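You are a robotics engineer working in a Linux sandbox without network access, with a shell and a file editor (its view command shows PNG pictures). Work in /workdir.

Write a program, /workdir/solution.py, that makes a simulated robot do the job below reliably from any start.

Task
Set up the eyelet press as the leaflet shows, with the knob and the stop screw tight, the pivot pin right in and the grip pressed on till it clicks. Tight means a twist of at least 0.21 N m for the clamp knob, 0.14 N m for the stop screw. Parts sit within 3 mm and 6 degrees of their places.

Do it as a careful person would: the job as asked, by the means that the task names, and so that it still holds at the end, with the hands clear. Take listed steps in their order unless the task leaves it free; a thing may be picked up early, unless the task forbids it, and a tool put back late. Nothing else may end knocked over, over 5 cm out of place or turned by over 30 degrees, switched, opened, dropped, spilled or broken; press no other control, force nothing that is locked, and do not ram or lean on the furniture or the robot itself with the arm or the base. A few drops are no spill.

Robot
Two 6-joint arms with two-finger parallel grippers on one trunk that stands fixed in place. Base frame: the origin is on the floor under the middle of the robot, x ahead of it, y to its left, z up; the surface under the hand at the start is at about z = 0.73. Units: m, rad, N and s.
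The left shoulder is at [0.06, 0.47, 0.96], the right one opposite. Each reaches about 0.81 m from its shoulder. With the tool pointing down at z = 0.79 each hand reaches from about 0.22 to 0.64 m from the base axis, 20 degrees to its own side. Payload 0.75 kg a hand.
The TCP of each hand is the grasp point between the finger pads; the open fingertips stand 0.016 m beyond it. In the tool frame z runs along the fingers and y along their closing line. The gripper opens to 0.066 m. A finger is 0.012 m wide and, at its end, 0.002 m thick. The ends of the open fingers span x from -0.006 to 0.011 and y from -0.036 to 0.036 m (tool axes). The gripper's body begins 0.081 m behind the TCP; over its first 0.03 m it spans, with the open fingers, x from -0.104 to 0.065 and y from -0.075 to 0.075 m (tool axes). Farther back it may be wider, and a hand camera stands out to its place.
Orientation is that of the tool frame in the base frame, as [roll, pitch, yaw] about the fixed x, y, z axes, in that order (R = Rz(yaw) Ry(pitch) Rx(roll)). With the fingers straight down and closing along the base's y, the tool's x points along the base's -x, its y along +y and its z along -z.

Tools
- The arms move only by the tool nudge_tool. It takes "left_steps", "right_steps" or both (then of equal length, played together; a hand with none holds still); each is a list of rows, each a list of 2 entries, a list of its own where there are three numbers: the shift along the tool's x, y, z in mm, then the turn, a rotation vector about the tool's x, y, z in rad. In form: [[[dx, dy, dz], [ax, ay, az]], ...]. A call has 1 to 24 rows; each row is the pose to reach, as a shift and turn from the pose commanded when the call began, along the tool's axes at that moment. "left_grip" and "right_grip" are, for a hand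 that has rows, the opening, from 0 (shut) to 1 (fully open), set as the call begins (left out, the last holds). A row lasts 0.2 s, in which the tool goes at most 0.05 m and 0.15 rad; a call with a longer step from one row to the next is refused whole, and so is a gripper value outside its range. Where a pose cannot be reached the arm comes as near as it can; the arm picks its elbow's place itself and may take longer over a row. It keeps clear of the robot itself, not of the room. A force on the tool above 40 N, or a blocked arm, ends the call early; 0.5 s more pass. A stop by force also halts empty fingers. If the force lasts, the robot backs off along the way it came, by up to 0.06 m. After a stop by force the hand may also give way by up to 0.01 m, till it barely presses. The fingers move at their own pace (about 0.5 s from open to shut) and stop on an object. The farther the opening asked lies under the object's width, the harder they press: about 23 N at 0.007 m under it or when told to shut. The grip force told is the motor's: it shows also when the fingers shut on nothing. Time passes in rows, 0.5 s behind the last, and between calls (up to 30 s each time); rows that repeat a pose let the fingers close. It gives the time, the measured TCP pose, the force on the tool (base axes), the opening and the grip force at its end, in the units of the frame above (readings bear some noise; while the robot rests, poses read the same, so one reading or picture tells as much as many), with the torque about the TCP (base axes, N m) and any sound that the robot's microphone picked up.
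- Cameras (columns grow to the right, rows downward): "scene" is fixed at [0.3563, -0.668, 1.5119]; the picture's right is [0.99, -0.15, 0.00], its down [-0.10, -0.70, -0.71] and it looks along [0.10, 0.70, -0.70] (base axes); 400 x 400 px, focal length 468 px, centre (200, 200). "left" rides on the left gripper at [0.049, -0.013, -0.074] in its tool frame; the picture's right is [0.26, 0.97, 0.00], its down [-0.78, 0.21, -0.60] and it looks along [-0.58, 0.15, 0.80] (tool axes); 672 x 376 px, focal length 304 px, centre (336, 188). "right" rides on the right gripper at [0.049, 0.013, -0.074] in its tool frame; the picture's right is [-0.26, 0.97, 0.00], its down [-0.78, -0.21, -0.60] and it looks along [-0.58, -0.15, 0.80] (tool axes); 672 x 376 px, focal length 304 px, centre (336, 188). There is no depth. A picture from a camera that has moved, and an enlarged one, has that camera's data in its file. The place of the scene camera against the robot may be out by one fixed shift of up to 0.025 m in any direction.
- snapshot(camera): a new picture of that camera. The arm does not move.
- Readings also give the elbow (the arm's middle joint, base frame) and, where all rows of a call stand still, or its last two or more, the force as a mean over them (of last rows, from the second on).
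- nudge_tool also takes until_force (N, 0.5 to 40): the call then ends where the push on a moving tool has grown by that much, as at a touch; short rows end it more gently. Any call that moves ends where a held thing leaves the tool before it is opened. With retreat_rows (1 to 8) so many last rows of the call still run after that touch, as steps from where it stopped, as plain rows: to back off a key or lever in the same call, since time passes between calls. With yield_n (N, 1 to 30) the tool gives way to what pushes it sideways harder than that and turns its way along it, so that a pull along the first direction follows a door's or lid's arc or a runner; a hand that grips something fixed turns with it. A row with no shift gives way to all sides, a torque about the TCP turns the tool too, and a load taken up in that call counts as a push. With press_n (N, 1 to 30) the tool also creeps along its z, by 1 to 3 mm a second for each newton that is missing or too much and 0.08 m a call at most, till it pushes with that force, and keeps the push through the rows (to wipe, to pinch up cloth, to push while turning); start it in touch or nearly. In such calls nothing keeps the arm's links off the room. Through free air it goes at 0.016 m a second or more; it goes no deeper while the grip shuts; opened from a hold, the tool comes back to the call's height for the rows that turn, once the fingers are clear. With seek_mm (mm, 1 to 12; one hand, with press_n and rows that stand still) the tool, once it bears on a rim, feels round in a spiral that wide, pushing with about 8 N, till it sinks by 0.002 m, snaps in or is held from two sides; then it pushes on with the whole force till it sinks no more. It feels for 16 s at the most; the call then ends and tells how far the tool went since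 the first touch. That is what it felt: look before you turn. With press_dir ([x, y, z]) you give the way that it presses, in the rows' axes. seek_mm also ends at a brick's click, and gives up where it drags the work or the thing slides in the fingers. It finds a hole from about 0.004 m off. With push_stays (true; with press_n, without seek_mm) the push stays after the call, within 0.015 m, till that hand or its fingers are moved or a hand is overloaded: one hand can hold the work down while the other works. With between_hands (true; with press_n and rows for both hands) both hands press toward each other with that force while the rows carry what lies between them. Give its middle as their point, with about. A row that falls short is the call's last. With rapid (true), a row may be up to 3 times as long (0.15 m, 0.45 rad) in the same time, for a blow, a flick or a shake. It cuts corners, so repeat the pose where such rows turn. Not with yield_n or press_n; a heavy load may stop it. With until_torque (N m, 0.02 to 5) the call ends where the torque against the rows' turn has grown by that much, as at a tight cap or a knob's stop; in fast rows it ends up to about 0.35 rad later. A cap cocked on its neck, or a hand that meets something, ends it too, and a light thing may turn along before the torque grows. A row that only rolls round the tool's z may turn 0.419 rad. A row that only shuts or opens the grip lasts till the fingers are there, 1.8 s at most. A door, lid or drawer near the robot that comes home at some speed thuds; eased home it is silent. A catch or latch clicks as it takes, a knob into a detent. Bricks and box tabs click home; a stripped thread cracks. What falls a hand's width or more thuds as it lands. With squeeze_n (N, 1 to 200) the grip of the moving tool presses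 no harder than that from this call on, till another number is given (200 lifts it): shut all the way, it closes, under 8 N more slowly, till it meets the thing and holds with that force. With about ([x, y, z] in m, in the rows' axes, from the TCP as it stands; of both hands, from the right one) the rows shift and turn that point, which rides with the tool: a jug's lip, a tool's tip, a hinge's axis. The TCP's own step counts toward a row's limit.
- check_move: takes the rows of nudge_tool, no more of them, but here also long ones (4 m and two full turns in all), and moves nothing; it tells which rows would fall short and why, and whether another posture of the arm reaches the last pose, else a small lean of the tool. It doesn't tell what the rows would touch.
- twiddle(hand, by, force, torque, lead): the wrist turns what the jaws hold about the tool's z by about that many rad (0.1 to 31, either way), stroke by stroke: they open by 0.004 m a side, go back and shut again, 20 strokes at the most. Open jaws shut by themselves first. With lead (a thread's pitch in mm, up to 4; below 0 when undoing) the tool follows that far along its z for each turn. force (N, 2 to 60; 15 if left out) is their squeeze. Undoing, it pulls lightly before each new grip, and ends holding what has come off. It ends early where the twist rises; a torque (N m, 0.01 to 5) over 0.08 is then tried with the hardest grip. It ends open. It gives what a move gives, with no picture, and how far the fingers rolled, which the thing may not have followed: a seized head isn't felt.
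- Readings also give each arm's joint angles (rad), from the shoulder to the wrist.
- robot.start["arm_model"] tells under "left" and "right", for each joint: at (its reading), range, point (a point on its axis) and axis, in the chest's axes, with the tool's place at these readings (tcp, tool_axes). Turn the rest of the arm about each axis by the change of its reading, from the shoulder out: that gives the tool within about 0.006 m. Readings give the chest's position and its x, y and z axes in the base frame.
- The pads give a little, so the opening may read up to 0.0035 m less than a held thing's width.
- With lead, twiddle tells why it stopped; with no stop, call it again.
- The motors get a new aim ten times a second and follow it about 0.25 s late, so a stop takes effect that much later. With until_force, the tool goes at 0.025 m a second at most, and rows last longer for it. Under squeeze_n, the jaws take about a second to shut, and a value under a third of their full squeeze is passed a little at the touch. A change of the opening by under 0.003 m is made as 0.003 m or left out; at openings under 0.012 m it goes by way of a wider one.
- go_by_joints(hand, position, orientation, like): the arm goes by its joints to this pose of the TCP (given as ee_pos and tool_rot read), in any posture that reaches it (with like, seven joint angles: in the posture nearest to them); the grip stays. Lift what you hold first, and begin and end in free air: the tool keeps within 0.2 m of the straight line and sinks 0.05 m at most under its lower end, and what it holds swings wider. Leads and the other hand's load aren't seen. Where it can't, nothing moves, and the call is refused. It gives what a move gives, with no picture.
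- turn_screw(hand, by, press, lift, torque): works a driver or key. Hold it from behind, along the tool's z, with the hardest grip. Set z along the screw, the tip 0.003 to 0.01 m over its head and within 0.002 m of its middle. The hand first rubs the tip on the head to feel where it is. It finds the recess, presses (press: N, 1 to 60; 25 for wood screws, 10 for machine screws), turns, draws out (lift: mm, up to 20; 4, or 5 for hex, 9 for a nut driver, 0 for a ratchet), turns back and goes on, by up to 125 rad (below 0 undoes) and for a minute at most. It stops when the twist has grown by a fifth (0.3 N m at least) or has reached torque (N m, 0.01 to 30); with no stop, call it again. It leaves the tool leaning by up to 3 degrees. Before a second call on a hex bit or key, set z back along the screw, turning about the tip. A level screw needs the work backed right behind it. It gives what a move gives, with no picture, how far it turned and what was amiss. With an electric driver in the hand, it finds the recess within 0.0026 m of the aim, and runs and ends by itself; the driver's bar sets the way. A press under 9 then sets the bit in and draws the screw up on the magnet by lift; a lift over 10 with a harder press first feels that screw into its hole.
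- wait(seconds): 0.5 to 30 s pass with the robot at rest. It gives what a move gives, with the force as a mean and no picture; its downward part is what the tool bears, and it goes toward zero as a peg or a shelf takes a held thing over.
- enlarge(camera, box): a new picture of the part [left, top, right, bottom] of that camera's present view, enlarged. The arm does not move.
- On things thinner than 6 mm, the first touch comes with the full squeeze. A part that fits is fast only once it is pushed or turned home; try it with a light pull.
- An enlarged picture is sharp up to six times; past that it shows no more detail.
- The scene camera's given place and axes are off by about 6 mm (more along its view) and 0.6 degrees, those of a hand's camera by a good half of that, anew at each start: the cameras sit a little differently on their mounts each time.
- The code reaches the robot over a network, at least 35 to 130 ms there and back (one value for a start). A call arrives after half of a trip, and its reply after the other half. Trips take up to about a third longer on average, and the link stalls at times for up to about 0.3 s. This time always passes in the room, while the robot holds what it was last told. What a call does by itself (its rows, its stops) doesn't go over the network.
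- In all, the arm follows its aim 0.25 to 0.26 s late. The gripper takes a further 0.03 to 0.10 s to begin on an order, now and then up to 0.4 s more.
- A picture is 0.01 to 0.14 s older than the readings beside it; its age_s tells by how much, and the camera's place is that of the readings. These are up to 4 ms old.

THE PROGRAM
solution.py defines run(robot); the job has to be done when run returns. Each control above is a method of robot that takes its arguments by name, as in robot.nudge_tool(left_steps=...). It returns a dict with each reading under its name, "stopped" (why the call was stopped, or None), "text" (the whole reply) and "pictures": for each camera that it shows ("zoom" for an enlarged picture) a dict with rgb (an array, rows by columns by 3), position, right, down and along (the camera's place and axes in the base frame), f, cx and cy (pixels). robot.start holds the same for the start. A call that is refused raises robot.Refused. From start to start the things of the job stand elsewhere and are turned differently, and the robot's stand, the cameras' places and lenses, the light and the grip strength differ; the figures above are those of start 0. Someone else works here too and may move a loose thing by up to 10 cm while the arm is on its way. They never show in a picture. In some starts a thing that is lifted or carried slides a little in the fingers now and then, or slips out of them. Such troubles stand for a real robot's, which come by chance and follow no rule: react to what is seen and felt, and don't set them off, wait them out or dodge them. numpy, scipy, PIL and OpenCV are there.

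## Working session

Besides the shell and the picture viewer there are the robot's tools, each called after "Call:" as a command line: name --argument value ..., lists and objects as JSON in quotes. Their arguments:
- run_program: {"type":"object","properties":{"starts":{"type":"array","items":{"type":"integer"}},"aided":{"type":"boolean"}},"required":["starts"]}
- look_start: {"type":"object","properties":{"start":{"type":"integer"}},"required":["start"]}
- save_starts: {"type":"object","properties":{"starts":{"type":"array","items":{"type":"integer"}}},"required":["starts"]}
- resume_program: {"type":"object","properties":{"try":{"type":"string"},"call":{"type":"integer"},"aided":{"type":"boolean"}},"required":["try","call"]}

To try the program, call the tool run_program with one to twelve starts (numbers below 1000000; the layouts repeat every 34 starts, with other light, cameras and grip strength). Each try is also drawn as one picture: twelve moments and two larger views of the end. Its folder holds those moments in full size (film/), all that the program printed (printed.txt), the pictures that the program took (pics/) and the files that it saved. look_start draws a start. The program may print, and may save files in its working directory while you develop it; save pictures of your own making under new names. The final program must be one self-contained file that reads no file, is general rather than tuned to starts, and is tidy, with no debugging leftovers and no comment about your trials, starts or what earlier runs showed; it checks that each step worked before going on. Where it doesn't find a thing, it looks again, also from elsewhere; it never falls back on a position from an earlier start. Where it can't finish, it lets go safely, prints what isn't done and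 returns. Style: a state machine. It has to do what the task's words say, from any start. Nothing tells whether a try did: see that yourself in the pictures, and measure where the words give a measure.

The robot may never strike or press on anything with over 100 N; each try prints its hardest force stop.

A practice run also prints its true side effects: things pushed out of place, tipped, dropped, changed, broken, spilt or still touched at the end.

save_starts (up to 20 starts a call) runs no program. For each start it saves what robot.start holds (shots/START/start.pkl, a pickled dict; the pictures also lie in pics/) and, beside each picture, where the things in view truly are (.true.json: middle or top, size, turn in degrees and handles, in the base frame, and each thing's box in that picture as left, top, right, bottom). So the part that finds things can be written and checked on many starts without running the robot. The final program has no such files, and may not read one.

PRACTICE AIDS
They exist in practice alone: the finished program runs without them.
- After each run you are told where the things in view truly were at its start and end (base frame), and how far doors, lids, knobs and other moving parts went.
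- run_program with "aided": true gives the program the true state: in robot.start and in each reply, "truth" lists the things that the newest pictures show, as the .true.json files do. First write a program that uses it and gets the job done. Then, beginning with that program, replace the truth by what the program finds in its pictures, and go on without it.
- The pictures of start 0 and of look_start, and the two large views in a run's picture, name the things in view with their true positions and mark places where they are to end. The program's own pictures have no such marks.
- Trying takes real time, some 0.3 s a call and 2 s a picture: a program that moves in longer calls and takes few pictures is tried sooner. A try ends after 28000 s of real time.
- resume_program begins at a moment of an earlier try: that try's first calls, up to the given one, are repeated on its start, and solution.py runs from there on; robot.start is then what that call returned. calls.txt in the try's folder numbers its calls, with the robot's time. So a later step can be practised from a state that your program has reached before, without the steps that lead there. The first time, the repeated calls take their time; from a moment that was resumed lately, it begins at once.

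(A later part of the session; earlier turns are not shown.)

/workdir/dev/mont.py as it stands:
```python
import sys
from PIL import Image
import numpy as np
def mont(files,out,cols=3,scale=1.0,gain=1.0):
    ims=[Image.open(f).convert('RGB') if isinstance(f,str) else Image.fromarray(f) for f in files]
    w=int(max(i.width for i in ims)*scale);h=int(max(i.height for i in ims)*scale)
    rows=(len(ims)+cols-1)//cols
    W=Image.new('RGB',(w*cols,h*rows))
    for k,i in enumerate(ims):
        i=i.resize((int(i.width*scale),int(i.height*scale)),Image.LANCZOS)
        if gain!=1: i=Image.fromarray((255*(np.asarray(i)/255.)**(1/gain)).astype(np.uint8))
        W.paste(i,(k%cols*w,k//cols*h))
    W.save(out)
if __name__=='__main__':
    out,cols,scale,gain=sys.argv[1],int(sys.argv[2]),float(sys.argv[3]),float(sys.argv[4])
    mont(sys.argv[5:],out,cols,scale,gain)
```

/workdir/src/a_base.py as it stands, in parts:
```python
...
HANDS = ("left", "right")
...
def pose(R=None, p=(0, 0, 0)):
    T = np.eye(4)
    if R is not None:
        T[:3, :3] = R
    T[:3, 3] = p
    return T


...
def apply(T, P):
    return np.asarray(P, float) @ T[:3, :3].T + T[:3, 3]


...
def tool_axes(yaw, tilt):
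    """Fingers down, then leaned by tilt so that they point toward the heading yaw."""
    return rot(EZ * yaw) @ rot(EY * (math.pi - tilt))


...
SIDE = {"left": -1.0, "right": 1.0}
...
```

```bash
cd /workdir; d=$(ls -d runs/* | tail -1); grep -v '^right_\|^chest' $d/printed.txt | cut -c1-330; ls $d/pics | wc -l
```

```text
/workdir/runs/004_start1 ['.link', 'solution.py', 'printed.txt', 'pics'] True 2 ['Refused', 'start']
1.1163415908813477 time_s: 1.6
left_ee_pos: [0.3591, 0.2497, 0.9683]
left_tool_rot: [3.138, 0.264, 2.742]
left_ft_force: [8.9, -7.2, 1.5]
left_torque: [0.1, 0.24, 0.05]
left_grip_width: 0.0659
left_finger_force: 0.1
left_joint angles: [0.675, -0.066, 0.0, 1.984, -0.089, 0.974, 0.316]
left_elbow: [0.091, 0.4452, 1.2632]
[ 0.67 -0.07  1.99 -0.09  0.97  0.32]
[0, 0, 0] 0.51 2.4 pos [359.1 249.8 968.1] err [ -0.9  -0.2 -11.9] [0.98 1.82 0.08] dq [-1.41 30.69  0.49  7.85  4.18 -3.06] [8.4, -9.0, -0.3] []
time_s: 2.4
left_ee_pos: [0.3591, 0.2498, 0.9681]
left_tool_rot: [3.138, 0.264, 2.742]
left_ft_force: [8.4, -9.0, -0.3]
left_mean force: [9.04, -7.92, 1.01]
left_torque: [0.14, 0.26, 0.07]
left_grip_width: 0.0659
left_finger_force: 0.1
left_joint angles: [0.675, -0.068, 0.0, 1.986, -0.089, 0.972, 0.316]
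left_elbow: [0.091, 0.4452, 1.2632]
left joints allow a turn about the tool's z of: [3.316, -2.618]
[1.5, 0.0, 0.0] 0.47 3.2 pos [359.8 250.7 968.1] err [ -1.7   0.7 -11.9] [0.98 1.82 0.08] dq [-1.99 26.92  4.67  7.87  3.75 -3.62] [5.8, -4.8, -1.6] []
[1.5, 0.0, 0.0] 0.51 4.0 pos [360.4 251.5 968.2] err [ -2.6   1.5 -11.8] [1.09 1.78 0.11] dq [-0.95 23.33  8.3   5.13  4.43 -1.1 ] [3.5, -2.3, -1.0] []
[1.5, 0.0, 0.0] 0.53 4.8 pos [360.9 252.3 968.3] err [ -3.6   2.3 -11.7] [1.09 1.78 0.11] dq [-0.95 19.15 12.62  4.99  4.31 -1.03] [-0.8, -1.0, -3.4] []
[1.5, 0.0, 0.0] 0.53 5.6 pos [362.  252.1 969. ] err [ -4.    2.1 -11. ] [1.02 1.62 0.11] dq [ 0.8  16.15 14.04  3.34  3.19  1.47] [-3.6, 1.9, -3.7] []
[1.5, 0.0, 0.0] 0.71 6.5 pos [363.7 252.3 970.5] err [-3.8  2.3 -9.5] [ 0.95  1.46 -0.  ] dq [ 0.09 12.87 12.97  3.23  4.45 -1.41] [-4.3, 2.8, -2.8] []
[1.5, 0.0, 0.0] 0.49 7.3 pos [364.3 252.6 971.1] err [-4.7  2.6 -8.9] [ 0.91  1.36 -0.  ] dq [ 1.38  8.3  16.38  2.08  3.81  0.39] [-6.1, 3.0, -2.3] []
[1.5, 0.0, 0.0] 0.56 8.1 pos [366.  253.  972.4] err [-4.5  3.  -7.6] [ 0.67  1.21 -0.05] dq [-1.18  3.98 17.42  5.05  2.16 -3.99] [-5.9, 4.1, -1.9] []
[1.5, 0.0, 0.0] 0.50 8.9 pos [367.  252.8 973.3] err [-5.   2.8 -6.7] [ 0.65  1.03 -0.03] dq [ 1.29  0.7  18.56  2.11  1.94 -0.11] [-8.6, 4.7, -0.5] []
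[-1.5, -0.0, -0.0] 0.54 9.7 pos [367.1 252.7 973.4] err [-3.4  2.7 -6.6] [ 0.55  1.07 -0.07] dq [-2.67  4.48 13.91  5.82  1.89 -6.06] [-5.8, 4.4, -0.8] []
[-1.5, -0.0, -0.0] 0.50 10.5 pos [367.2 252.7 973.4] err [-1.8  2.7 -6.6] [ 0.55  1.07 -0.07] dq [-5.69  8.49  9.37  6.89  2.15 -9.6 ] [-1.7, 1.2, -0.1] []
[-1.5, -0.0, -0.0] 0.48 11.3 pos [367.  252.4 973.4] err [-0.5  2.4 -6.6] [0.55 1.07 0.05] dq [-7.11 12.41  4.95  6.8   2.68 -9.02] [-0.3, -0.3, 1.9] []
[-1.5, -0.0, -0.0] 0.64 12.1 pos [365.8 250.8 973.3] err [-0.2  0.8 -6.7] [0.49 1.1  0.14] dq [-4.18 16.26  0.99  6.68  2.83 -4.2 ] [4.9, -2.9, 3.7] []
[-1.5, -0.0, -0.0] 0.50 12.9 pos [364.9 250.7 972.8] err [ 0.4  0.7 -7.2] [0.51 1.15 0.14] dq [-5.28 19.03 -0.52  7.39  2.42 -5.56] [6.7, -4.5, 2.0] []
[-1.5, -0.0, -0.0] 0.47 13.8 pos [363.1 250.5 971.1] err [ 0.1  0.5 -8.9] [0.66 1.34 0.16] dq [-4.2  22.86  0.44  6.93  1.88 -3.9 ] [6.8, -4.4, 1.1] []
[-1.5, -0.0, -0.0] 0.52 14.6 pos [362.3 250.3 970.5] err [ 0.8  0.3 -9.5] [0.71 1.44 0.05] dq [-5.76 26.63 -2.    8.79  2.15 -8.26] [8.6, -5.5, -0.1] []
[-1.5, -0.0, -0.0] 0.54 15.4 pos [360.3 250.1 968.6] err [  0.3   0.1 -11.4] [0.92 1.66 0.08] dq [-3.98 30.91 -0.97  7.57  2.35 -5.46] [8.6, -5.5, 1.5] []
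[-1.5, -0.0, -0.0] 0.52 16.2 pos [358.9 250.4 968.4] err [  0.4   0.4 -11.6] [ 0.92  1.66 -0.03] dq [-5.3  30.73  0.07  8.64  1.19 -9.18] [9.2, -6.8, 0.2] []
[-1.5, -0.0, -0.0] 0.51 17.0 pos [357.2 249.7 969.1] err [  0.2  -0.3 -10.9] [ 0.92  1.66 -0.03] dq [-3.27 30.84 -2.42  8.29  3.69 -7.19] [9.6, -7.0, 0.5] []
[-1.5, -0.0, -0.0] 0.73 17.8 pos [356.3 249.6 968.6] err [  0.8  -0.4 -11.4] [ 1.02  1.62 -0.  ] dq [-3.09 33.47 -3.47  5.95  2.76 -5.54] [10.6, -6.0, 1.0] []
[-1.5, -0.0, -0.0] 0.52 18.6 pos [354.6 249.8 968.9] err [  0.6  -0.2 -11.1] [1.02 1.62 0.11] dq [-2.94 32.36 -3.16  5.47  3.72 -3.24] [9.3, -7.1, 0.4] []
[1.5, 0.0, 0.0] 0.52 19.4 pos [354.4 249.9 968.7] err [ -1.1  -0.1 -11.3] [1.06 1.73 0.11] dq [-0.07 29.25  0.56  5.24  5.29 -0.32] [7.0, -5.6, -1.5] []
[1.5, 0.0, 0.0] 0.54 20.2 pos [355.2 250.8 968.5] err [ -1.8   0.8 -11.5] [ 1.07  1.73 -0.  ] dq [-1.14 25.84  5.    5.96  4.01 -3.63] [0.6, -2.5, -4.2] []
[1.5, 0.0, 0.0] 0.49 21.0 pos [355.5 251.5 968.7] err [ -3.    1.5 -11.3] [ 1.12  1.7  -0.1 ] dq [-0.14 21.32  9.28  5.    4.5  -4.1 ] [-2.0, -0.3, -5.0] []
[1.5, 0.0, 0.0] 0.47 21.9 pos [356.6 251.9 969.3] err [ -3.4   1.9 -10.7] [ 1.07  1.6  -0.04] dq [ 0.18 17.82 11.37  3.81  4.12 -2.28] [-3.8, 1.5, -4.5] []
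[0.0, 1.5, 0.0] 0.49 22.7 pos [357.3 253.1 969. ] err [ -2.7   1.6 -11. ] [1.07 1.6  0.01] dq [-0.27 20.56  9.43  3.44  3.4  -1.5 ] [-1.0, -0.3, -3.3] []
[0.0, 1.5, 0.0] 0.61 23.5 pos [357.7 253.6 969. ] err [ -2.3   0.6 -11. ] [1.07 1.6  0.01] dq [ 1.47 23.53  6.15  2.79  3.87  0.48] [3.1, -3.4, 0.1] []
[0.0, 1.5, 0.0] 0.40 24.3 pos [358.5 254.9 969.1] err [ -1.5   0.4 -10.9] [1.07 1.6  0.01] dq [ 0.46 25.82  3.31  2.98  4.35 -0.67] [5.2, -5.9, 0.1] []
[0.0, 1.5, 0.0] 0.39 25.1 pos [359.6 256.  969. ] err [ -0.4   0.  -11. ] [ 1.02  1.62 -0.  ] dq [-1.22 29.31 -0.18  4.5   3.92 -3.19] [8.4, -7.4, 0.8] []
[0.0, 1.5, 0.0] 0.41 25.9 pos [359.  257.6 968.3] err [ -1.    0.1 -11.7] [1.07 1.6  0.01] dq [ 0.36 28.62  3.18  2.54  1.71 -0.38] [8.7, -7.8, 0.7] []
[0.0, 1.5, 0.0] 0.41 26.7 pos [359.3 259.3 969. ] err [ -0.7   0.3 -11. ] [ 1.02  1.62 -0.  ] dq [-1.26 28.05  1.42  4.19  3.62 -3.09] [8.5, -7.7, 1.5] []
[0.0, 1.5, 0.0] 0.36 27.5 pos [358.5 260.8 968.4] err [ -1.5   0.3 -11.6] [ 1.17  1.68 -0.03] dq [ 1.11 28.09  3.23  1.87  4.39 -0.36] [8.2, -8.0, 0.7] []
[0.0, 1.5, 0.0] 0.43 28.3 pos [359.  261.7 968.5] err [ -1.   -0.3 -11.5] [ 1.02  1.62 -0.  ] dq [ 0.98 29.08  2.23  3.1   1.99 -0.24] [8.4, -7.8, 1.3] []
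[-0.0, -1.5, -0.0] 0.50 29.1 pos [358.8 262.  968.3] err [ -1.2   1.5 -11.7] [ 1.07  1.73 -0.  ] dq [-3.59 26.4   5.46  5.3   2.99 -5.84] [6.6, -3.3, -2.5] []
[-0.0, -1.5, -0.0] 0.34 30.0 pos [358.5 261.6 968.3] err [ -1.5   2.6 -11.7] [ 1.07  1.73 -0.  ] dq [-5.85 23.5   8.6   6.13  2.54 -8.45] [2.9, -2.1, -1.9] []
[-0.0, -1.5, -0.0] 0.38 30.8 pos [357.5 259.8 968.4] err [ -2.5   2.3 -11.6] [ 0.96  1.77 -0.03] dq [-4.43 21.08 10.86  8.19  2.22 -8.21] [1.6, -0.6, -3.6] []
[-0.0, -1.5, -0.0] 0.39 31.6 pos [356.8 259.  968.2] err [ -3.2   3.  -11.8] [0.92 1.66 0.08] dq [-4.22 17.19 16.21  6.87 -1.   -5.19] [0.6, 0.4, -4.0] []
[-0.0, -1.5, -0.0] 0.40 32.4 pos [357.9 257.  970.5] err [-2.1  2.5 -9.5] [0.71 1.44 0.05] dq [-5.56 15.27 11.08  8.37  0.52 -7.79] [-2.4, 2.8, -4.6] []
[-0.0, -1.5, -0.0] 0.35 33.2 pos [357.6 255.2 971.1] err [-2.4  2.2 -8.9] [0.51 1.28 0.01] dq [-4.94 11.92 13.4   9.44 -2.9  -7.83] [-3.4, 4.4, -4.2] []
[-0.0, -1.5, -0.0] 0.38 34.0 pos [357.8 254.7 971.6] err [-2.2  3.2 -8.4] [0.48 1.23 0.01] dq [ -7.66   9.33  14.66  10.11  -2.8  -10.9 ] [-5.4, 5.2, -4.0] []
[-0.0, -1.5, -0.0] 0.50 34.8 pos [357.5 252.9 972.9] err [-2.5  2.9 -7.1] [0.44 1.12 0.01] dq [-5.99  6.63 13.43  9.15 -0.69 -9.01] [-5.3, 5.5, -3.3] []
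[-0.0, -1.5, -0.0] 0.37 35.6 pos [357.2 251.3 973.9] err [-2.8  2.8 -6.1] [ 0.3   0.93 -0.  ] dq [-5.08  2.67 15.06  8.73 -2.44 -8.04] [-6.1, 6.0, -2.9] []
[-0.0, -1.5, -0.0] 0.40 36.5 pos [357.1 248.7 975.7] err [-2.9  1.7 -4.3] [0.28 0.75 0.01] dq [-1.04  1.24 10.9   5.53  0.93 -2.76] [-7.4, 7.3, -4.2] []
[-0.0, -1.5, -0.0] 0.43 37.3 pos [357.5 247.  975.9] err [-2.5  1.5 -4.1] [0.39 0.7  0.05] dq [-0.02  2.79  8.46  2.81  2.6  -0.3 ] [-7.8, 7.1, -3.4] []
[-0.0, -1.5, -0.0] 0.42 38.1 pos [357.4 245.7 976.4] err [-2.6  1.7 -3.6] [0.39 0.7  0.05] dq [-0.3   1.6   8.02  3.07  4.18 -0.84] [-7.2, 7.3, -3.4] []
[0.0, 1.5, 0.0] 0.39 38.9 pos [357.6 245.8 976.4] err [-2.4  0.3 -3.6] [0.39 0.7  0.05] dq [2.7  4.91 4.32 2.07 4.86 2.56] [-3.1, 2.6, 0.5] []
[0.0, 1.5, 0.0] 0.48 39.7 pos [358.3 246.9 976.3] err [-1.7 -0.1 -3.7] [0.49 0.66 0.08] dq [ 3.5   7.9   1.36 -0.53  5.57  4.78] [-2.2, 0.9, 0.3] []
[0.0, 1.5, 0.0] 0.62 40.5 pos [359.2 248.3 976.3] err [-0.8 -0.2 -3.7] [0.6  0.62 0.  ] dq [ 2.85 10.56 -1.59 -2.02  6.25  3.05] [2.0, -2.9, 3.9] []
[0.0, 1.5, 0.0] 0.43 41.3 pos [359.5 250.  975.1] err [-0.5  0.  -4.9] [0.61 0.8  0.04] dq [ 0.87 13.64 -1.37  0.3   5.39  1.05] [3.1, -4.0, 3.3] []
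[0.0, 0.0, 1.5] 0.43 42.1 pos [359.7 250.3 975.1] err [-0.3  0.3 -6.4] [ 0.61  0.8  -0.07] dq [-0.59 15.    2.4   1.06 -0.02 -2.3 ] [2.6, -3.7, 1.9] []
[0.0, 0.0, 1.5] 0.43 42.9 pos [359.4 250.8 975.2] err [-0.6  0.8 -7.8] [0.8  0.97 0.02] dq [-0.51 17.18  4.1  -0.33  0.63 -0.18] [3.2, -2.4, -0.1] []
[0.0, 0.0, 1.5] 0.45 43.7 pos [358.9 251.2 975. ] err [-1.1  1.2 -9.5] [0.85 1.07 0.02] dq [-0.83 17.93  8.85  0.17 -2.97 -0.34] [2.0, -1.0, -1.5] []
[0.0, 0.0, 1.5] 0.45 44.5 pos [357.9 251.8 974.6] err [ -2.1   1.8 -11.4] [1.04 1.24 0.05] dq [ 0.22 18.64 13.98 -1.31 -4.26  1.93] [-1.2, 2.4, -5.5] []
[0.0, 0.0, 1.5] 0.46 45.4 pos [357.7 251.8 975.5] err [ -2.3   1.8 -12. ] [1.23 1.41 0.08] dq [ 1.16 21.09 12.58 -2.42 -0.79  3.49] [-2.1, 1.8, -6.2] []
[0.0, 0.0, 1.5] 0.70 46.2 pos [357.5 251.9 975.8] err [ -2.5   1.9 -13.2] [1.27 1.51 0.08] dq [ 0.98 22.57 14.75 -1.84 -2.54  3.27] [-1.7, 2.1, -6.2] []
[0.0, 0.0, 1.5] 0.48 47.0 pos [357.5 252.  976.8] err [ -2.5   2.  -13.7] [1.36 1.72 0.08] dq [ 0.08 24.85 13.2  -0.13  0.45  1.49] [-1.1, 0.4, -6.5] []
[0.0, 0.0, 1.5] 0.44 47.8 pos [357.5 252.2 977.5] err [ -2.5   2.2 -14.5] [1.51 1.79 0.11] dq [ 0.47 26.52 13.76 -1.88  0.78  2.95] [0.6, 0.4, -7.0] []
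[-0.0, -0.0, -1.5] 0.52 48.7 pos [357.8 251.9 978. ] err [ -2.2   1.9 -12.5] [1.36 1.72 0.08] dq [-0.26 24.54  9.33  0.23  4.57  0.63] [-1.2, 0.9, -5.7] []
[-0.0, -0.0, -1.5] 0.44 49.5 pos [357.7 251.8 978. ] err [ -2.3   1.8 -11. ] [1.36 1.72 0.08] dq [ 0.18 23.09  5.71  0.41  9.66  0.54] [2.6, -2.0, -1.9] []
[-0.0, -0.0, -1.5] 0.47 50.3 pos [358.5 251.  978.3] err [-1.5  1.  -9.2] [1.08 1.35 0.05] dq [ 0.67 20.3   4.   -0.16  5.97  1.04] [5.2, -3.4, -0.3] []
[-0.0, -0.0, -1.5] 0.46 51.1 pos [359.3 250.3 978.3] err [-0.7  0.3 -7.7] [0.87 1.12 0.02] dq [ 0.42 19.21  0.89  0.58  4.74  0.1 ] [4.6, -4.1, 1.9] []
[-0.0, -0.0, -1.5] 0.59 52.0 pos [359.6 250.1 977.8] err [-0.4  0.1 -6.7] [ 0.85  0.94 -0.08] dq [ 1.09 17.87 -0.54 -1.08  4.84 -0.47] [5.4, -4.7, 2.4] []
[-0.0, -0.0, -1.5] 0.41 52.8 pos [359.3 250.5 976.2] err [-0.7  0.5 -6.8] [ 0.88  1.   -0.08] dq [ 0.54 17.06  0.53 -0.55  5.48 -1.28] [5.4, -3.7, 2.3] []
[-0.0, -0.0, -1.5] 0.47 53.6 pos [359.6 250.2 976.3] err [-0.4  0.2 -5.2] [ 0.71  0.88 -0.11] dq [-0.04 14.83 -2.03  1.11  6.72 -3.13] [4.2, -3.8, 3.5] []
[-0.0, -0.0, -1.5] 0.49 54.4 pos [359.4 250.  975.4] err [-0.6  0.  -4.6] [ 0.56  0.82 -0.03] dq [ 0.3  12.85 -1.54  2.01  5.9  -1.51] [3.8, -2.8, 3.9] []
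[-0.0, -0.0, -1.5] 0.49 55.2 pos [359.3 250.  973.9] err [-0.7  0.  -4.6] [ 0.54  0.77 -0.03] dq [ 0.66 12.13 -0.54  1.51  4.7  -0.86] [3.3, -2.8, 4.4] []
[-0.0, -0.0, -1.5] 0.50 56.0 pos [359.7 249.6 973.7] err [-0.3 -0.4 -3.3] [ 0.39  0.7  -0.06] dq [-0.03 11.13 -3.62  3.56  6.17 -3.02] [2.1, -2.7, 4.2] []
[-0.0, -0.0, -1.5] 0.46 56.8 pos [359.6 249.6 972.8] err [-0.4 -0.4 -2.7] [ 0.35  0.6  -0.18] dq [ 0.15  9.11 -3.08  3.51  5.58 -4.86] [2.3, -3.2, 4.9] []
[-0.0, -0.0, -1.5] 0.60 57.6 pos [359.3 249.9 971.4] err [-0.7 -0.1 -2.6] [ 0.3   0.49 -0.12] dq [ 0.5   6.71 -0.34  2.29  3.47 -2.83] [1.7, -2.1, 4.5] []
[0.0, 0.0, 1.5] 0.49 58.4 pos [359.3 250.  971.3] err [-0.7  0.  -4.2] [ 0.3   0.49 -0.12] dq [ 0.26  8.28  3.56  1.98 -2.   -2.45] [-2.5, 1.7, -0.4] []
[0.0, 0.0, 1.5] 0.47 59.2 pos [358.6 250.7 971. ] err [-1.4  0.7 -6. ] [ 0.54  0.77 -0.15] dq [-0.02 10.55  6.19  2.03 -0.67 -3.33] [0.2, 0.4, -1.4] []
[0.0, 0.0, 1.5] 0.45 60.1 pos [357.7 251.2 970.9] err [-2.3  1.2 -7.6] [ 0.75  0.99 -0.06] dq [ 1.09 12.06  9.17  0.64  0.43 -0.16] [-2.7, 2.0, -3.5] []
[0.0, 0.0, 1.5] 0.48 60.9 pos [357.5 251.5 971.7] err [-2.5  1.5 -8.3] [ 0.82  1.15 -0.11] dq [ 0.09 13.17  9.8   2.29  1.36 -2.9 ] [-4.6, 2.5, -4.5] []
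time_s: 71.5
left_ee_pos: [0.3575, 0.2515, 0.9718]
left_tool_rot: [3.136, 0.276, 2.738]
left_ft_force: [-4.2, 3.3, -4.3]
left_mean force: [-4.37, 3.07, -4.65]
left_torque: [-0.14, -0.19, -0.06]
left_grip_width: 0.0659
left_finger_force: 0.1
left_joint angles: [0.677, -0.084, 0.0, 1.995, -0.096, 0.969, 0.318]
left_elbow: [0.087, 0.4491, 1.2641]
0.8326284885406494 taken
0.5226845741271973 3.00 times; it has an f, cx and cy of its own
left hand would fall short: row 1 (row 1: the arm is stretched; short by 0.264 m and 0.0 rad; no clear posture reaches the last pose from here)
10
```

```bash
cd /workdir
cat > dev/t2.py <<'EOF'
import time, os, pickle
def reading(r,h):
    return pose(Rotation.from_euler('xyz',r[h+'_tool_rot']).as_matrix(), r[h+'_ee_pos'])
def proj(p,X):
    d=np.asarray(X)-p['position'];z=d@p['along']
    return np.array([p['cx']+p['f']*(d@p['right'])/z,p['cy']+p['f']*(d@p['down'])/z]),z
def run(robot):
    s=robot.start;p=s['pictures']['scene'];out=[]
    def zoom(tag,X,rad):
        uv,z=proj(p,X);r=max(34,rad*p['f']/z)
        uv=np.clip(uv,r,400-r)
        q=robot.enlarge(camera='scene',box=[int(uv[0]-r),int(uv[1]-r),int(uv[0]-r)+int(2*r),int(uv[1]-r)+int(2*r)])
        out.append((tag,q))
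    for h in HANDS:
        zoom(h,apply(reading(s,h),[-0.02,0,-0.08]),0.13)
        zoom(h+'tip',apply(reading(s,h),[0,0,-0.03]),0.06)
    for h in HANDS:
        T=pose(tool_axes(SIDE[h]*-1.0,0),[0.2,-SIDE[h]*0.7,1.1])
        robot.go_by_joints(hand=h,position=list(T[:3,3]),orientation=list(Rotation.from_matrix(T[:3,:3]).as_euler('xyz')))
    r=robot.snapshot(camera='scene');p=r['pictures']['scene'];out.append(('full',r))
    im=p['rgb'].astype(float)+8
    m=((im[...,2]/im[...,0]>1.9)&(im[...,2]>50)&(im[...,2]/im[...,1]>1.3)).astype(np.uint8)
    n,l,st,c=cv2.connectedComponentsWithStats(m);k=1+np.argmax(st[1:,4])
    d=p['along']+p['right']*(c[k,0]-200)/p['f']+p['down']*(c[k,1]-200)/p['f']
    X=p['position']+d*(0.78-p['position'][2])/d[2]
    print(X.round(3))
    zoom('press',X+[0,0,0.02],0.12)
    zoom('presshi',X+[0,0,0.07],0.06)
    zoom('presslo',X+[-0.01,-0.03,-0.03],0.06)
    for t in r['truth']:
        if t['name'] in('die shoe','eyelet die','return spring','press ram','clamp knob','stop screw','pivot pin','lever grip','tooling rack','lever rest'):
            zoom(t['name'],t['centre'],max(t['size'])*0.62)
    pickle.dump((s,out),open('data.pkl','wb'))
EOF
cat src/a_base.py dev/t2.py > solution.py
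```

```text
(no output)
```

Call:
run_program --starts '[3,9,10,13,14,16,17]' --aided true

```text
start 3: the program ran to its end; ended at 7 s after 18 calls; force stops 0; side effects: none; picture: runs/005_start3/film.png
truly, at the start (base frame, m): die shoe middle [0.293, 0.047, 0.735], turned 74.0 degrees; eyelet die middle [0.379, 0.384, 0.742], turned -167.0 degrees; return spring middle [0.451, 0.213, 0.74], turned -2.0 degrees; press ram middle [0.56, 0.315, 0.797], turned -92.0 degrees; press lever middle [0.333, -0.15, 0.762], turned 144.0 degrees; pivot pin middle [0.26, -0.093, 0.755], turned -91.0 degrees; clamp knob middle [0.501, 0.147, 0.744], turned -78.0 degrees; stop screw middle [0.42, 0.174, 0.741], turned 53.0 degrees; lever grip middle [0.262, -0.198, 0.759], turned -91.0 degrees; lever rest middle [0.293, -0.154, 0.742], turned -91.0 degrees; tooling rack middle [0.497, 0.29, 0.752], turned -92.0 degrees
truly, at the end (base frame, m): die shoe middle [0.293, 0.047, 0.735], turned 74.0 degrees; eyelet die middle [0.379, 0.384, 0.742], turned -167.0 degrees; return spring middle [0.451, 0.213, 0.74], turned -2.0 degrees; press ram middle [0.56, 0.315, 0.797], turned -92.0 degrees; press lever middle [0.333, -0.15, 0.762], turned 144.0 degrees; pivot pin middle [0.26, -0.093, 0.755], turned -91.0 degrees; clamp knob middle [0.501, 0.147, 0.744], turned -78.0 degrees; stop screw middle [0.42, 0.174, 0.741], turned 53.0 degrees; lever grip middle [0.262, -0.198, 0.759], turned -91.0 degrees; board cover middle [0.381, -0.569, 0.743], turned -4.0 degrees
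[0.45  0.035 0.78 ]

start 9: the program ran to its end; ended at 7 s after 18 calls; force stops 0; side effects: none; picture: runs/005_start9/film.png
truly, at the start (base frame, m): die shoe middle [0.238, 0.01, 0.735], turned 156.0 degrees; eyelet die middle [0.466, 0.291, 0.742], turned -6.0 degrees; return spring middle [0.336, -0.07, 0.757], turned -78.0 degrees; press ram middle [0.345, 0.283, 0.797], turned -76.0 degrees; press lever middle [0.431, -0.247, 0.762], turned 149.0 degrees; pivot pin middle [0.353, -0.197, 0.755], turned -86.0 degrees; clamp knob middle [0.356, 0.179, 0.744], turned -144.0 degrees; stop screw middle [0.333, 0.086, 0.741], turned -108.0 degrees; lever grip middle [0.364, -0.301, 0.759], turned -86.0 degrees; lever rest middle [0.391, -0.254, 0.742], turned -86.0 degrees; tooling rack middle [0.291, 0.241, 0.752], turned -76.0 degrees
truly, at the end (base frame, m): die shoe middle [0.238, 0.01, 0.735], turned 156.0 degrees; eyelet die middle [0.466, 0.291, 0.742], turned -6.0 degrees; return spring middle [0.336, -0.07, 0.757], turned -78.0 degrees; press ram middle [0.345, 0.283, 0.797], turned -76.0 degrees; press lever middle [0.431, -0.247, 0.762], turned 149.0 degrees; pivot pin middle [0.353, -0.197, 0.755], turned -86.0 degrees; clamp knob middle [0.356, 0.179, 0.744], turned -144.0 degrees; stop screw middle [0.333, 0.086, 0.741], turned -108.0 degrees; lever grip middle [0.364, -0.301, 0.759], turned -86.0 degrees; lower tape shell middle [0.281, 0.779, 0.74], turned -109.0 degrees; board cover middle [0.357, -0.643, 0.743], turned 1.0 degrees; button spring middle [0.319, 0.534, 0.745], turned -89.0 degrees; tape spool middle [0.328, 0.86, 0.737], turned -74.0 degrees; spring drum middle [0.377, 0.536, 0.746], turned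 -89.0 degrees; rewind button middle [0.32, 0.481, 0.747], turned -89.0 degrees; small parts board middle [0.349, 0.507, 0.741], turned -89.0 degrees
[ 0.378 -0.028  0.78 ]

start 10: the program ran to its end; ended at 7 s after 17 calls; force stops 0; side effects: none; picture: runs/005_start10/film.png
truly, at the start (base frame, m): die shoe middle [0.314, 0.106, 0.735], turned 19.0 degrees; return spring middle [0.383, 0.087, 0.74], turned -170.0 degrees; press ram middle [0.248, 0.441, 0.797], turned -64.0 degrees; press lever middle [0.433, -0.032, 0.762], turned -164.0 degrees; pivot pin middle [0.343, -0.054, 0.755], turned -39.0 degrees; clamp knob middle [0.424, 0.315, 0.744], turned 55.0 degrees; stop screw middle [0.333, 0.271, 0.741], turned -144.0 degrees; lever grip middle [0.427, -0.117, 0.759], turned -39.0 degrees; lever rest middle [0.411, -0.066, 0.742], turned -39.0 degrees; eyelet press leaflet middle [0.607, 0.394, 0.863], turned -54.0 degrees; tooling rack middle [0.204, 0.389, 0.752], turned -64.0 degrees
truly, at the end (base frame, m): die shoe middle [0.314, 0.106, 0.735], turned 19.0 degrees; return spring middle [0.383, 0.087, 0.74], turned -170.0 degrees; press ram middle [0.248, 0.441, 0.797], turned -64.0 degrees; press lever middle [0.433, -0.032, 0.762], turned -164.0 degrees; pivot pin middle [0.343, -0.054, 0.755], turned -39.0 degrees; clamp knob middle [0.424, 0.315, 0.744], turned 55.0 degrees; stop screw middle [0.333, 0.271, 0.741], turned -144.0 degrees; lever grip middle [0.427, -0.117, 0.759], turned -39.0 degrees; sewing tape leaflet middle [0.22, 0.917, 0.863], turned -57.0 degrees
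[0.456 0.194 0.78 ]

start 13: the program ran to its end; ended at 7 s after 18 calls; force stops 0; side effects: none; picture: runs/005_start13/film.png
truly, at the start (base frame, m): die shoe middle [0.375, 0.177, 0.735], turned 56.0 degrees; eyelet die middle [0.334, 0.284, 0.742], turned -132.0 degrees; return spring middle [0.296, 0.148, 0.743], turned -63.0 degrees; press ram middle [0.486, 0.452, 0.797], turned -93.0 degrees; press lever middle [0.474, -0.103, 0.762], turned 150.0 degrees; pivot pin middle [0.396, -0.053, 0.755], turned -85.0 degrees; clamp knob middle [0.476, 0.268, 0.744], turned 6.0 degrees; stop screw middle [0.442, 0.31, 0.741], turned 103.0 degrees; lever grip middle [0.409, -0.158, 0.759], turned -85.0 degrees; lever rest middle [0.435, -0.11, 0.742], turned -85.0 degrees; tooling rack middle [0.423, 0.428, 0.752], turned -93.0 degrees; eyelet press leaflet middle [0.68, 0.094, 0.863], turned -90.0 degrees
truly, at the end (base frame, m): die shoe middle [0.375, 0.177, 0.735], turned 56.0 degrees; eyelet die middle [0.334, 0.284, 0.742], turned -132.0 degrees; return spring middle [0.296, 0.148, 0.743], turned -63.0 degrees; press ram middle [0.486, 0.452, 0.797], turned -93.0 degrees; press lever middle [0.474, -0.103, 0.762], turned 150.0 degrees; pivot pin middle [0.396, -0.053, 0.755], turned -85.0 degrees; clamp knob middle [0.476, 0.268, 0.744], turned 6.0 degrees; stop screw middle [0.442, 0.31, 0.741], turned 103.0 degrees; lever grip middle [0.409, -0.158, 0.759], turned -85.0 degrees; small parts board middle [0.407, 0.679, 0.741], turned -84.0 degrees; spring drum middle [0.432, 0.709, 0.746], turned -84.0 degrees; brake ring middle [0.438, 0.657, 0.751], turned -84.0 degrees; lower tape shell middle [0.318, 0.944, 0.74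], turned -104.0 degrees
[0.488 0.175 0.78 ]

start 14: the program ran to its end; ended at 7 s after 18 calls; force stops 0; side effects: none; picture: runs/005_start14/film.png
truly, at the start (base frame, m): die shoe middle [0.557, 0.176, 0.735], turned -2.0 degrees; eyelet die middle [0.269, 0.252, 0.754], turned 91.0 degrees; return spring middle [0.512, 0.153, 0.743], turned -41.0 degrees; press ram middle [0.403, 0.318, 0.797], turned -60.0 degrees; press lever middle [0.368, -0.252, 0.762], turned 130.0 degrees; pivot pin middle [0.311, -0.18, 0.755], turned -105.0 degrees; clamp knob middle [0.452, 0.097, 0.744], turned 5.0 degrees; stop screw middle [0.393, 0.134, 0.741], turned 58.0 degrees; lever grip middle [0.288, -0.282, 0.759], turned -105.0 degrees; lever rest middle [0.328, -0.246, 0.742], turned -105.0 degrees; tooling rack middle [0.363, 0.262, 0.752], turned -60.0 degrees
truly, at the end (base frame, m): die shoe middle [0.557, 0.176, 0.735], turned -2.0 degrees; eyelet die middle [0.269, 0.252, 0.754], turned 91.0 degrees; return spring middle [0.512, 0.153, 0.743], turned -41.0 degrees; press ram middle [0.403, 0.318, 0.797], turned -60.0 degrees; press lever middle [0.368, -0.252, 0.762], turned 130.0 degrees; pivot pin middle [0.311, -0.18, 0.755], turned -105.0 degrees; clamp knob middle [0.452, 0.097, 0.744], turned 5.0 degrees; stop screw middle [0.393, 0.134, 0.741], turned 58.0 degrees; lever grip middle [0.288, -0.282, 0.759], turned -105.0 degrees; spring drum middle [0.404, 0.553, 0.746], turned -86.0 degrees; rewind button middle [0.35, 0.496, 0.747], turned -86.0 degrees; board cover middle [0.432, -0.626, 0.743], turned 4.0 degrees; small parts board middle [0.378, 0.523, 0.741], turned -86.0 degrees; brake ring middle [0.408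, 0.5, 0.751], turned -86.0 degrees
[ 0.416 -0.022  0.78 ]

start 16: the program ran to its end; ended at 7 s after 17 calls; force stops 0; side effects: none; picture: runs/005_start16/film.png
truly, at the start (base frame, m): die shoe middle [0.262, 0.138, 0.735], turned -110.0 degrees; eyelet die middle [0.489, 0.12, 0.742], turned 151.0 degrees; return spring middle [0.279, 0.376, 0.74], turned 98.0 degrees; press ram middle [0.449, 0.462, 0.797], turned -81.0 degrees; press lever middle [0.509, -0.101, 0.762], turned 160.0 degrees; pivot pin middle [0.424, -0.067, 0.755], turned -75.0 degrees; clamp knob middle [0.484, 0.314, 0.744], turned 178.0 degrees; stop screw middle [0.366, 0.413, 0.753], turned -170.0 degrees; lever grip middle [0.454, -0.167, 0.759], turned -75.0 degrees; lever rest middle [0.472, -0.116, 0.742], turned -75.0 degrees
truly, at the end (base frame, m): eyelet die middle [0.489, 0.12, 0.742], turned 151.0 degrees; return spring middle [0.279, 0.376, 0.74], turned 98.0 degrees; press ram middle [0.449, 0.462, 0.797], turned -81.0 degrees; press lever middle [0.509, -0.101, 0.762], turned 160.0 degrees; pivot pin middle [0.424, -0.067, 0.755], turned -75.0 degrees; clamp knob middle [0.484, 0.314, 0.744], turned 178.0 degrees; stop screw middle [0.366, 0.413, 0.753], turned -170.0 degrees; lever grip middle [0.454, -0.167, 0.759], turned -75.0 degrees; rewind button middle [0.291, 0.643, 0.747], turned -84.0 degrees; spring drum middle [0.343, 0.702, 0.746], turned -84.0 degrees; brake ring middle [0.349, 0.649, 0.751], turned -84.0 degrees; small parts board middle [0.318, 0.671, 0.741], turned -84.0 degrees
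[-0.145 -0.99   0.78 ]

start 17: the program ran to its end; ended at 8 s after 18 calls; force stops 0; side effects: none; picture: runs/005_start17/film.png
truly, at the start (base frame, m): die shoe middle [0.242, 0.116, 0.735], turned 52.0 degrees; eyelet die middle [0.419, 0.479, 0.742], turned -79.0 degrees; return spring middle [0.24, 0.051, 0.743], turned -115.0 degrees; press ram middle [0.329, 0.451, 0.797], turned -72.0 degrees; press lever middle [0.452, -0.078, 0.762], turned 134.0 degrees; pivot pin middle [0.39, -0.009, 0.755], turned -101.0 degrees; clamp knob middle [0.426, 0.317, 0.744], turned 51.0 degrees; stop screw middle [0.291, 0.256, 0.741], turned 36.0 degrees; lever grip middle [0.374, -0.113, 0.759], turned -101.0 degrees; lever rest middle [0.411, -0.075, 0.742], turned -101.0 degrees; tooling rack middle [0.279, 0.405, 0.752], turned -72.0 degrees; eyelet press leaflet middle [0.663, 0.163, 0.863], turned -87.0 degrees
truly, at the end (base frame, m): die shoe middle [0.242, 0.116, 0.735], turned 52.0 degrees; eyelet die middle [0.419, 0.479, 0.742], turned -79.0 degrees; return spring middle [0.24, 0.051, 0.743], turned -115.0 degrees; press ram middle [0.329, 0.451, 0.797], turned -72.0 degrees; press lever middle [0.452, -0.078, 0.762], turned 134.0 degrees; pivot pin middle [0.39, -0.009, 0.755], turned -101.0 degrees; clamp knob middle [0.426, 0.317, 0.744], turned 51.0 degrees; stop screw middle [0.291, 0.256, 0.741], turned 36.0 degrees; lever grip middle [0.374, -0.113, 0.759], turned -101.0 degrees; spring drum middle [0.262, 0.701, 0.746], turned -78.0 degrees; brake ring middle [0.273, 0.649, 0.751], turned -78.0 degrees; small parts board middle [0.24, 0.668, 0.741], turned -78.0 degrees; sewing tape leaflet middle [0.455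, 0.885, 0.863], turned -78.0 degrees
[0.39  0.163 0.78 ]
```

```bash
cd /workdir; ls runs
```

```text
002_start0
003_start0
004_start1
005_start10
005_start13
005_start14
005_start16
005_start17
005_start3
005_start9
```

```bash
cd /workdir; cat > dev/v5.py <<'EOF'
import pickle,sys,numpy as np
sys.path.insert(0,'dev')
from mont import mont
D={i:pickle.load(open(f'runs/005_start{i}/data.pkl','rb')) for i in (3,9,10,13,14,16,17)}
def get(i,tag):
    for t,r in D[i][1]:
        if t==tag: return list(r['pictures'].values())[0]
if __name__=='__main__':
    mont([get(i,t)['rgb'] for i,t in[(10,'left'),(10,'lefttip'),(9,'left'),(9,'lefttip'),(17,'left'),(17,'lefttip'),(13,'right'),(13,'righttip')]],'pics/m.png',4,1,1.7)
    mont([get(i,t)['rgb'] for t in('press','presshi','presslo') for i in (9,10,14,3)],'pics/m2.png',4,1.1,1.4)
EOF
python3 dev/v5.py
```

```text
(no output)
```

View /workdir/pics/m.png

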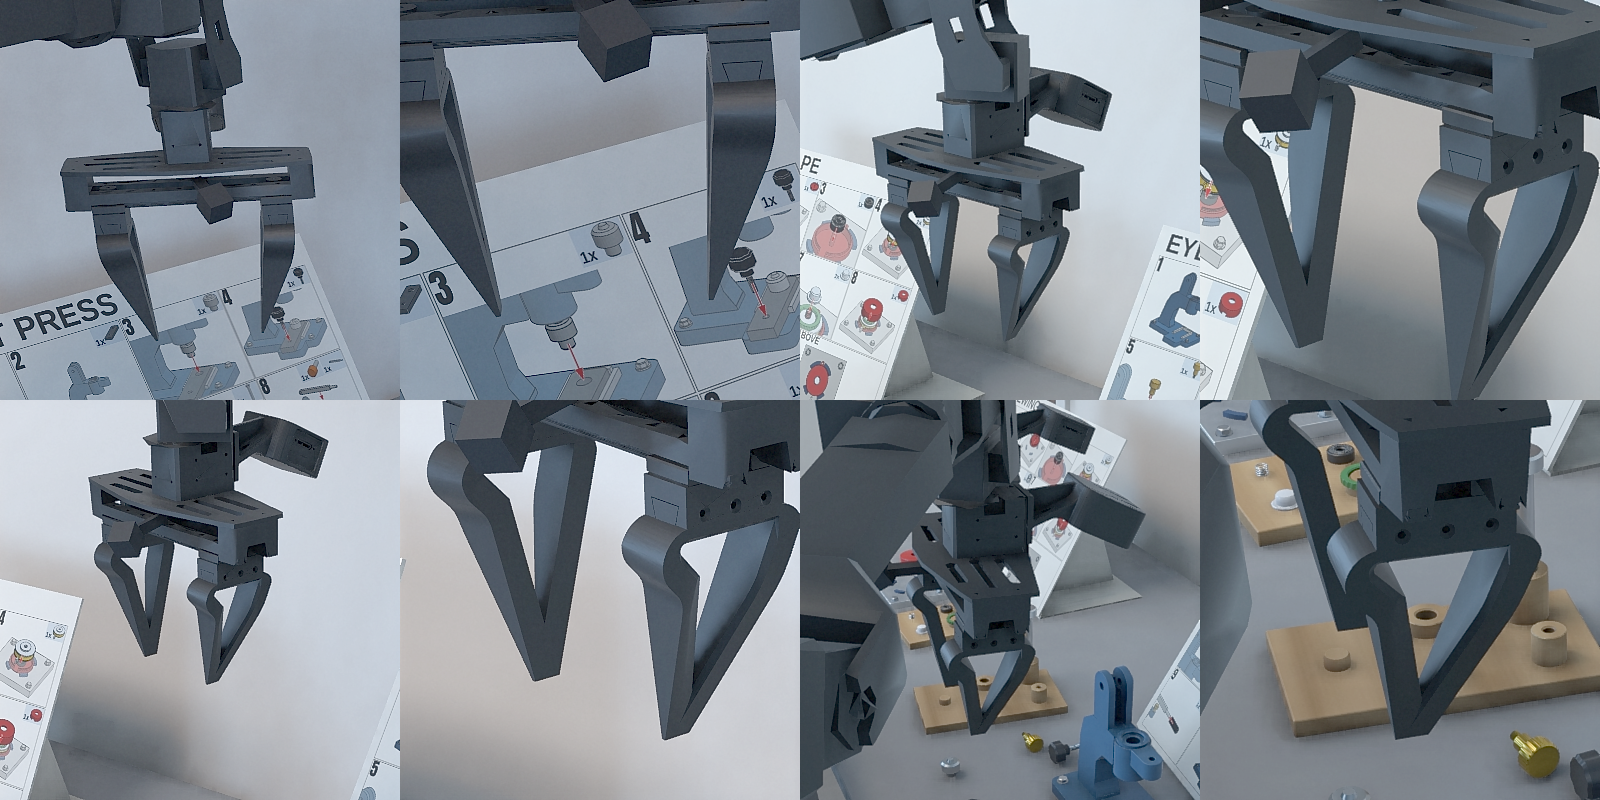

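View /workdir/pics/m2.png

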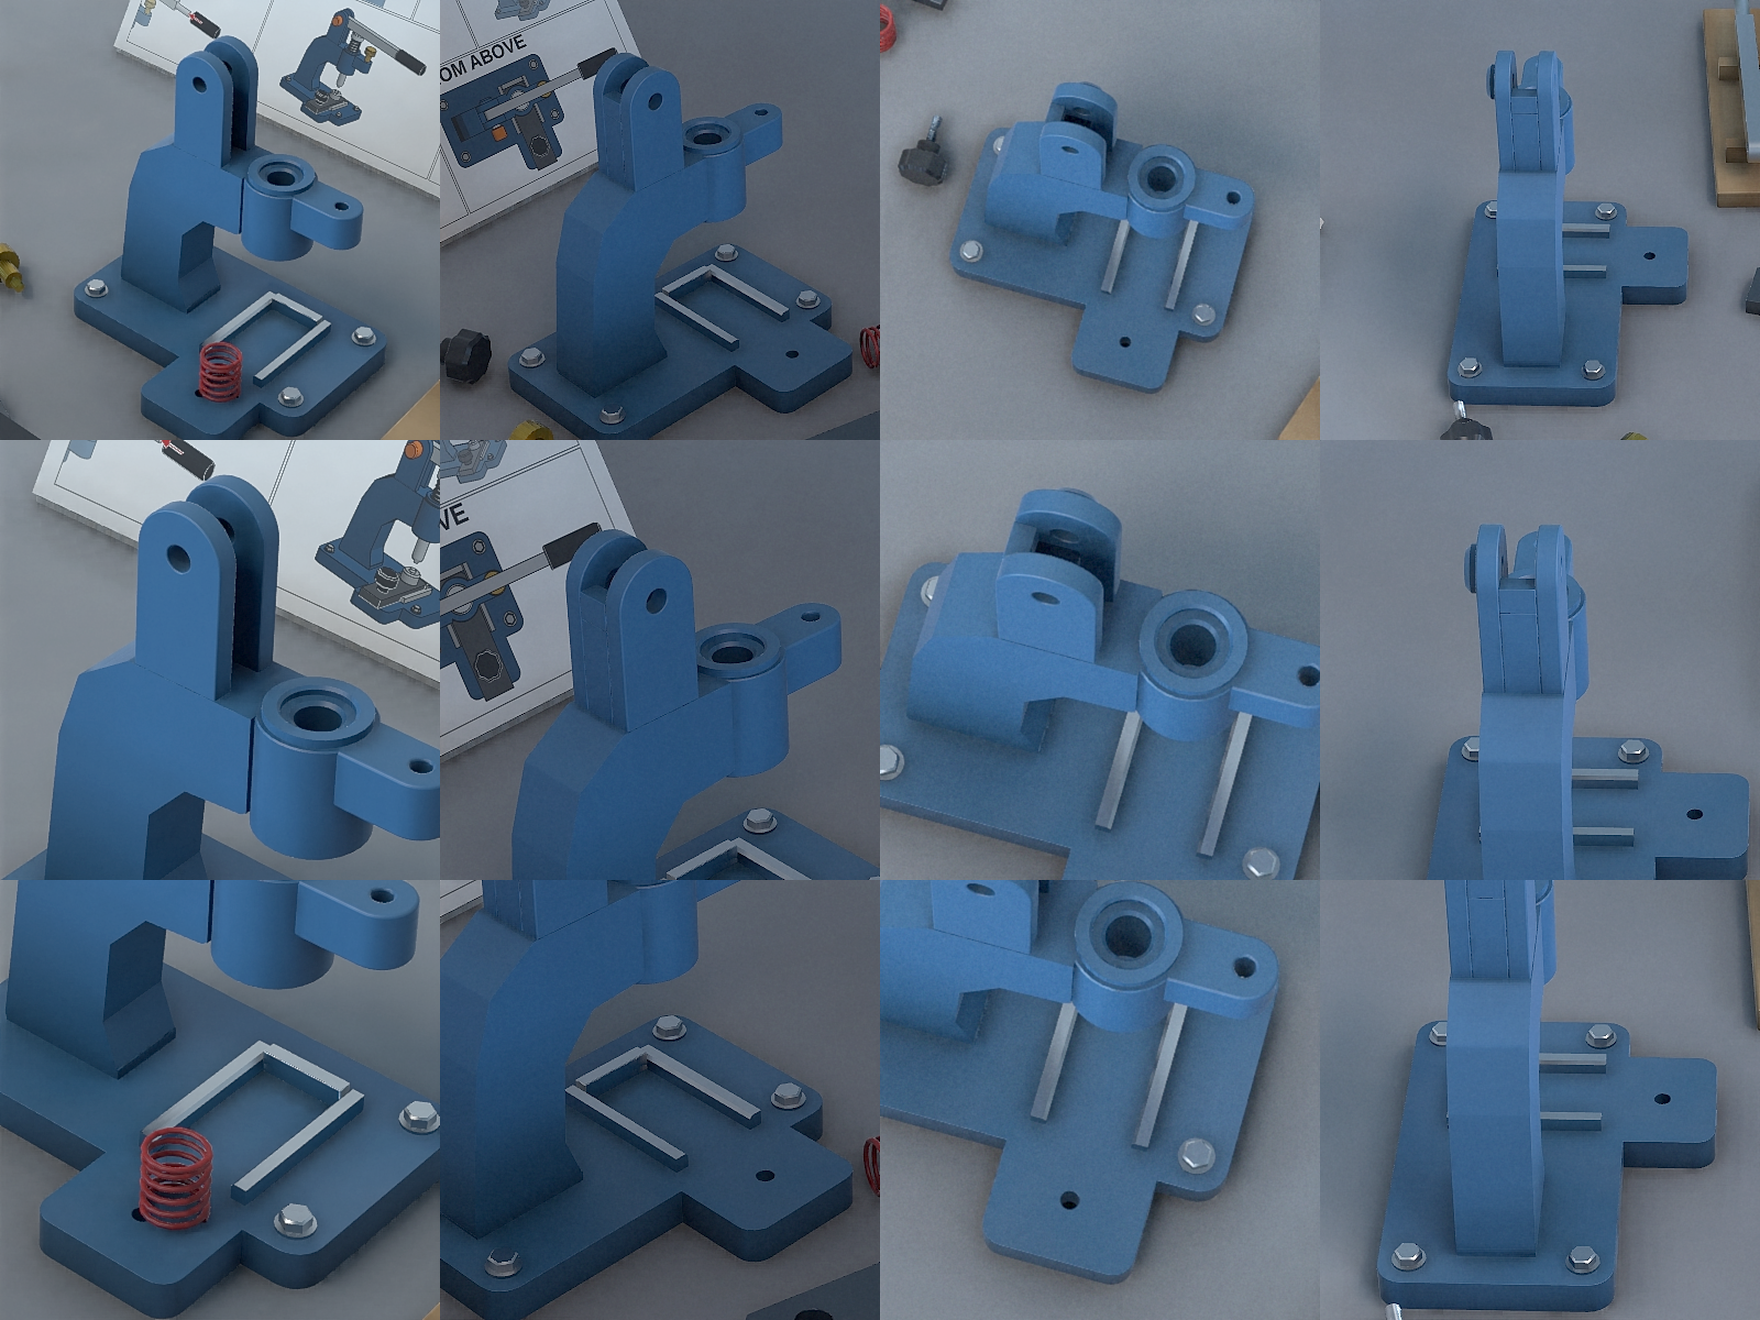

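```bash
cd /workdir; cat > dev/v6.py <<'EOF'
from v5 import *
import cv2
def crop(i,t,w):
    p=get(i,t)
    if p is None: return np.zeros((260,260,3),np.uint8)
    tr=[x for x in dict(D[i][1])['full']['truth'] if x['name']==t][0]
    d=np.array(tr['centre'])-p['position'];z=d@p['along'];u=p['cx']+p['f']*(d@p['right'])/z;v=p['cy']+p['f']*(d@p['down'])/z
    r=w*p['f']/z
    s=130/r
    return cv2.warpAffine(p['rgb'],np.array([[s,0,130-s*u],[0,s,130-s*v]]),(260,260),flags=cv2.INTER_CUBIC)
mont([crop(i,t,w) for t,w in(('eyelet die',.026),('clamp knob',.034),('stop screw',.03),('pivot pin',.04),('press ram',.065)) for i in (3,9,10,13,14,16)],'pics/m.png',6,1,1.4)
EOF
python3 dev/v6.py
```

```text
(no output)
```

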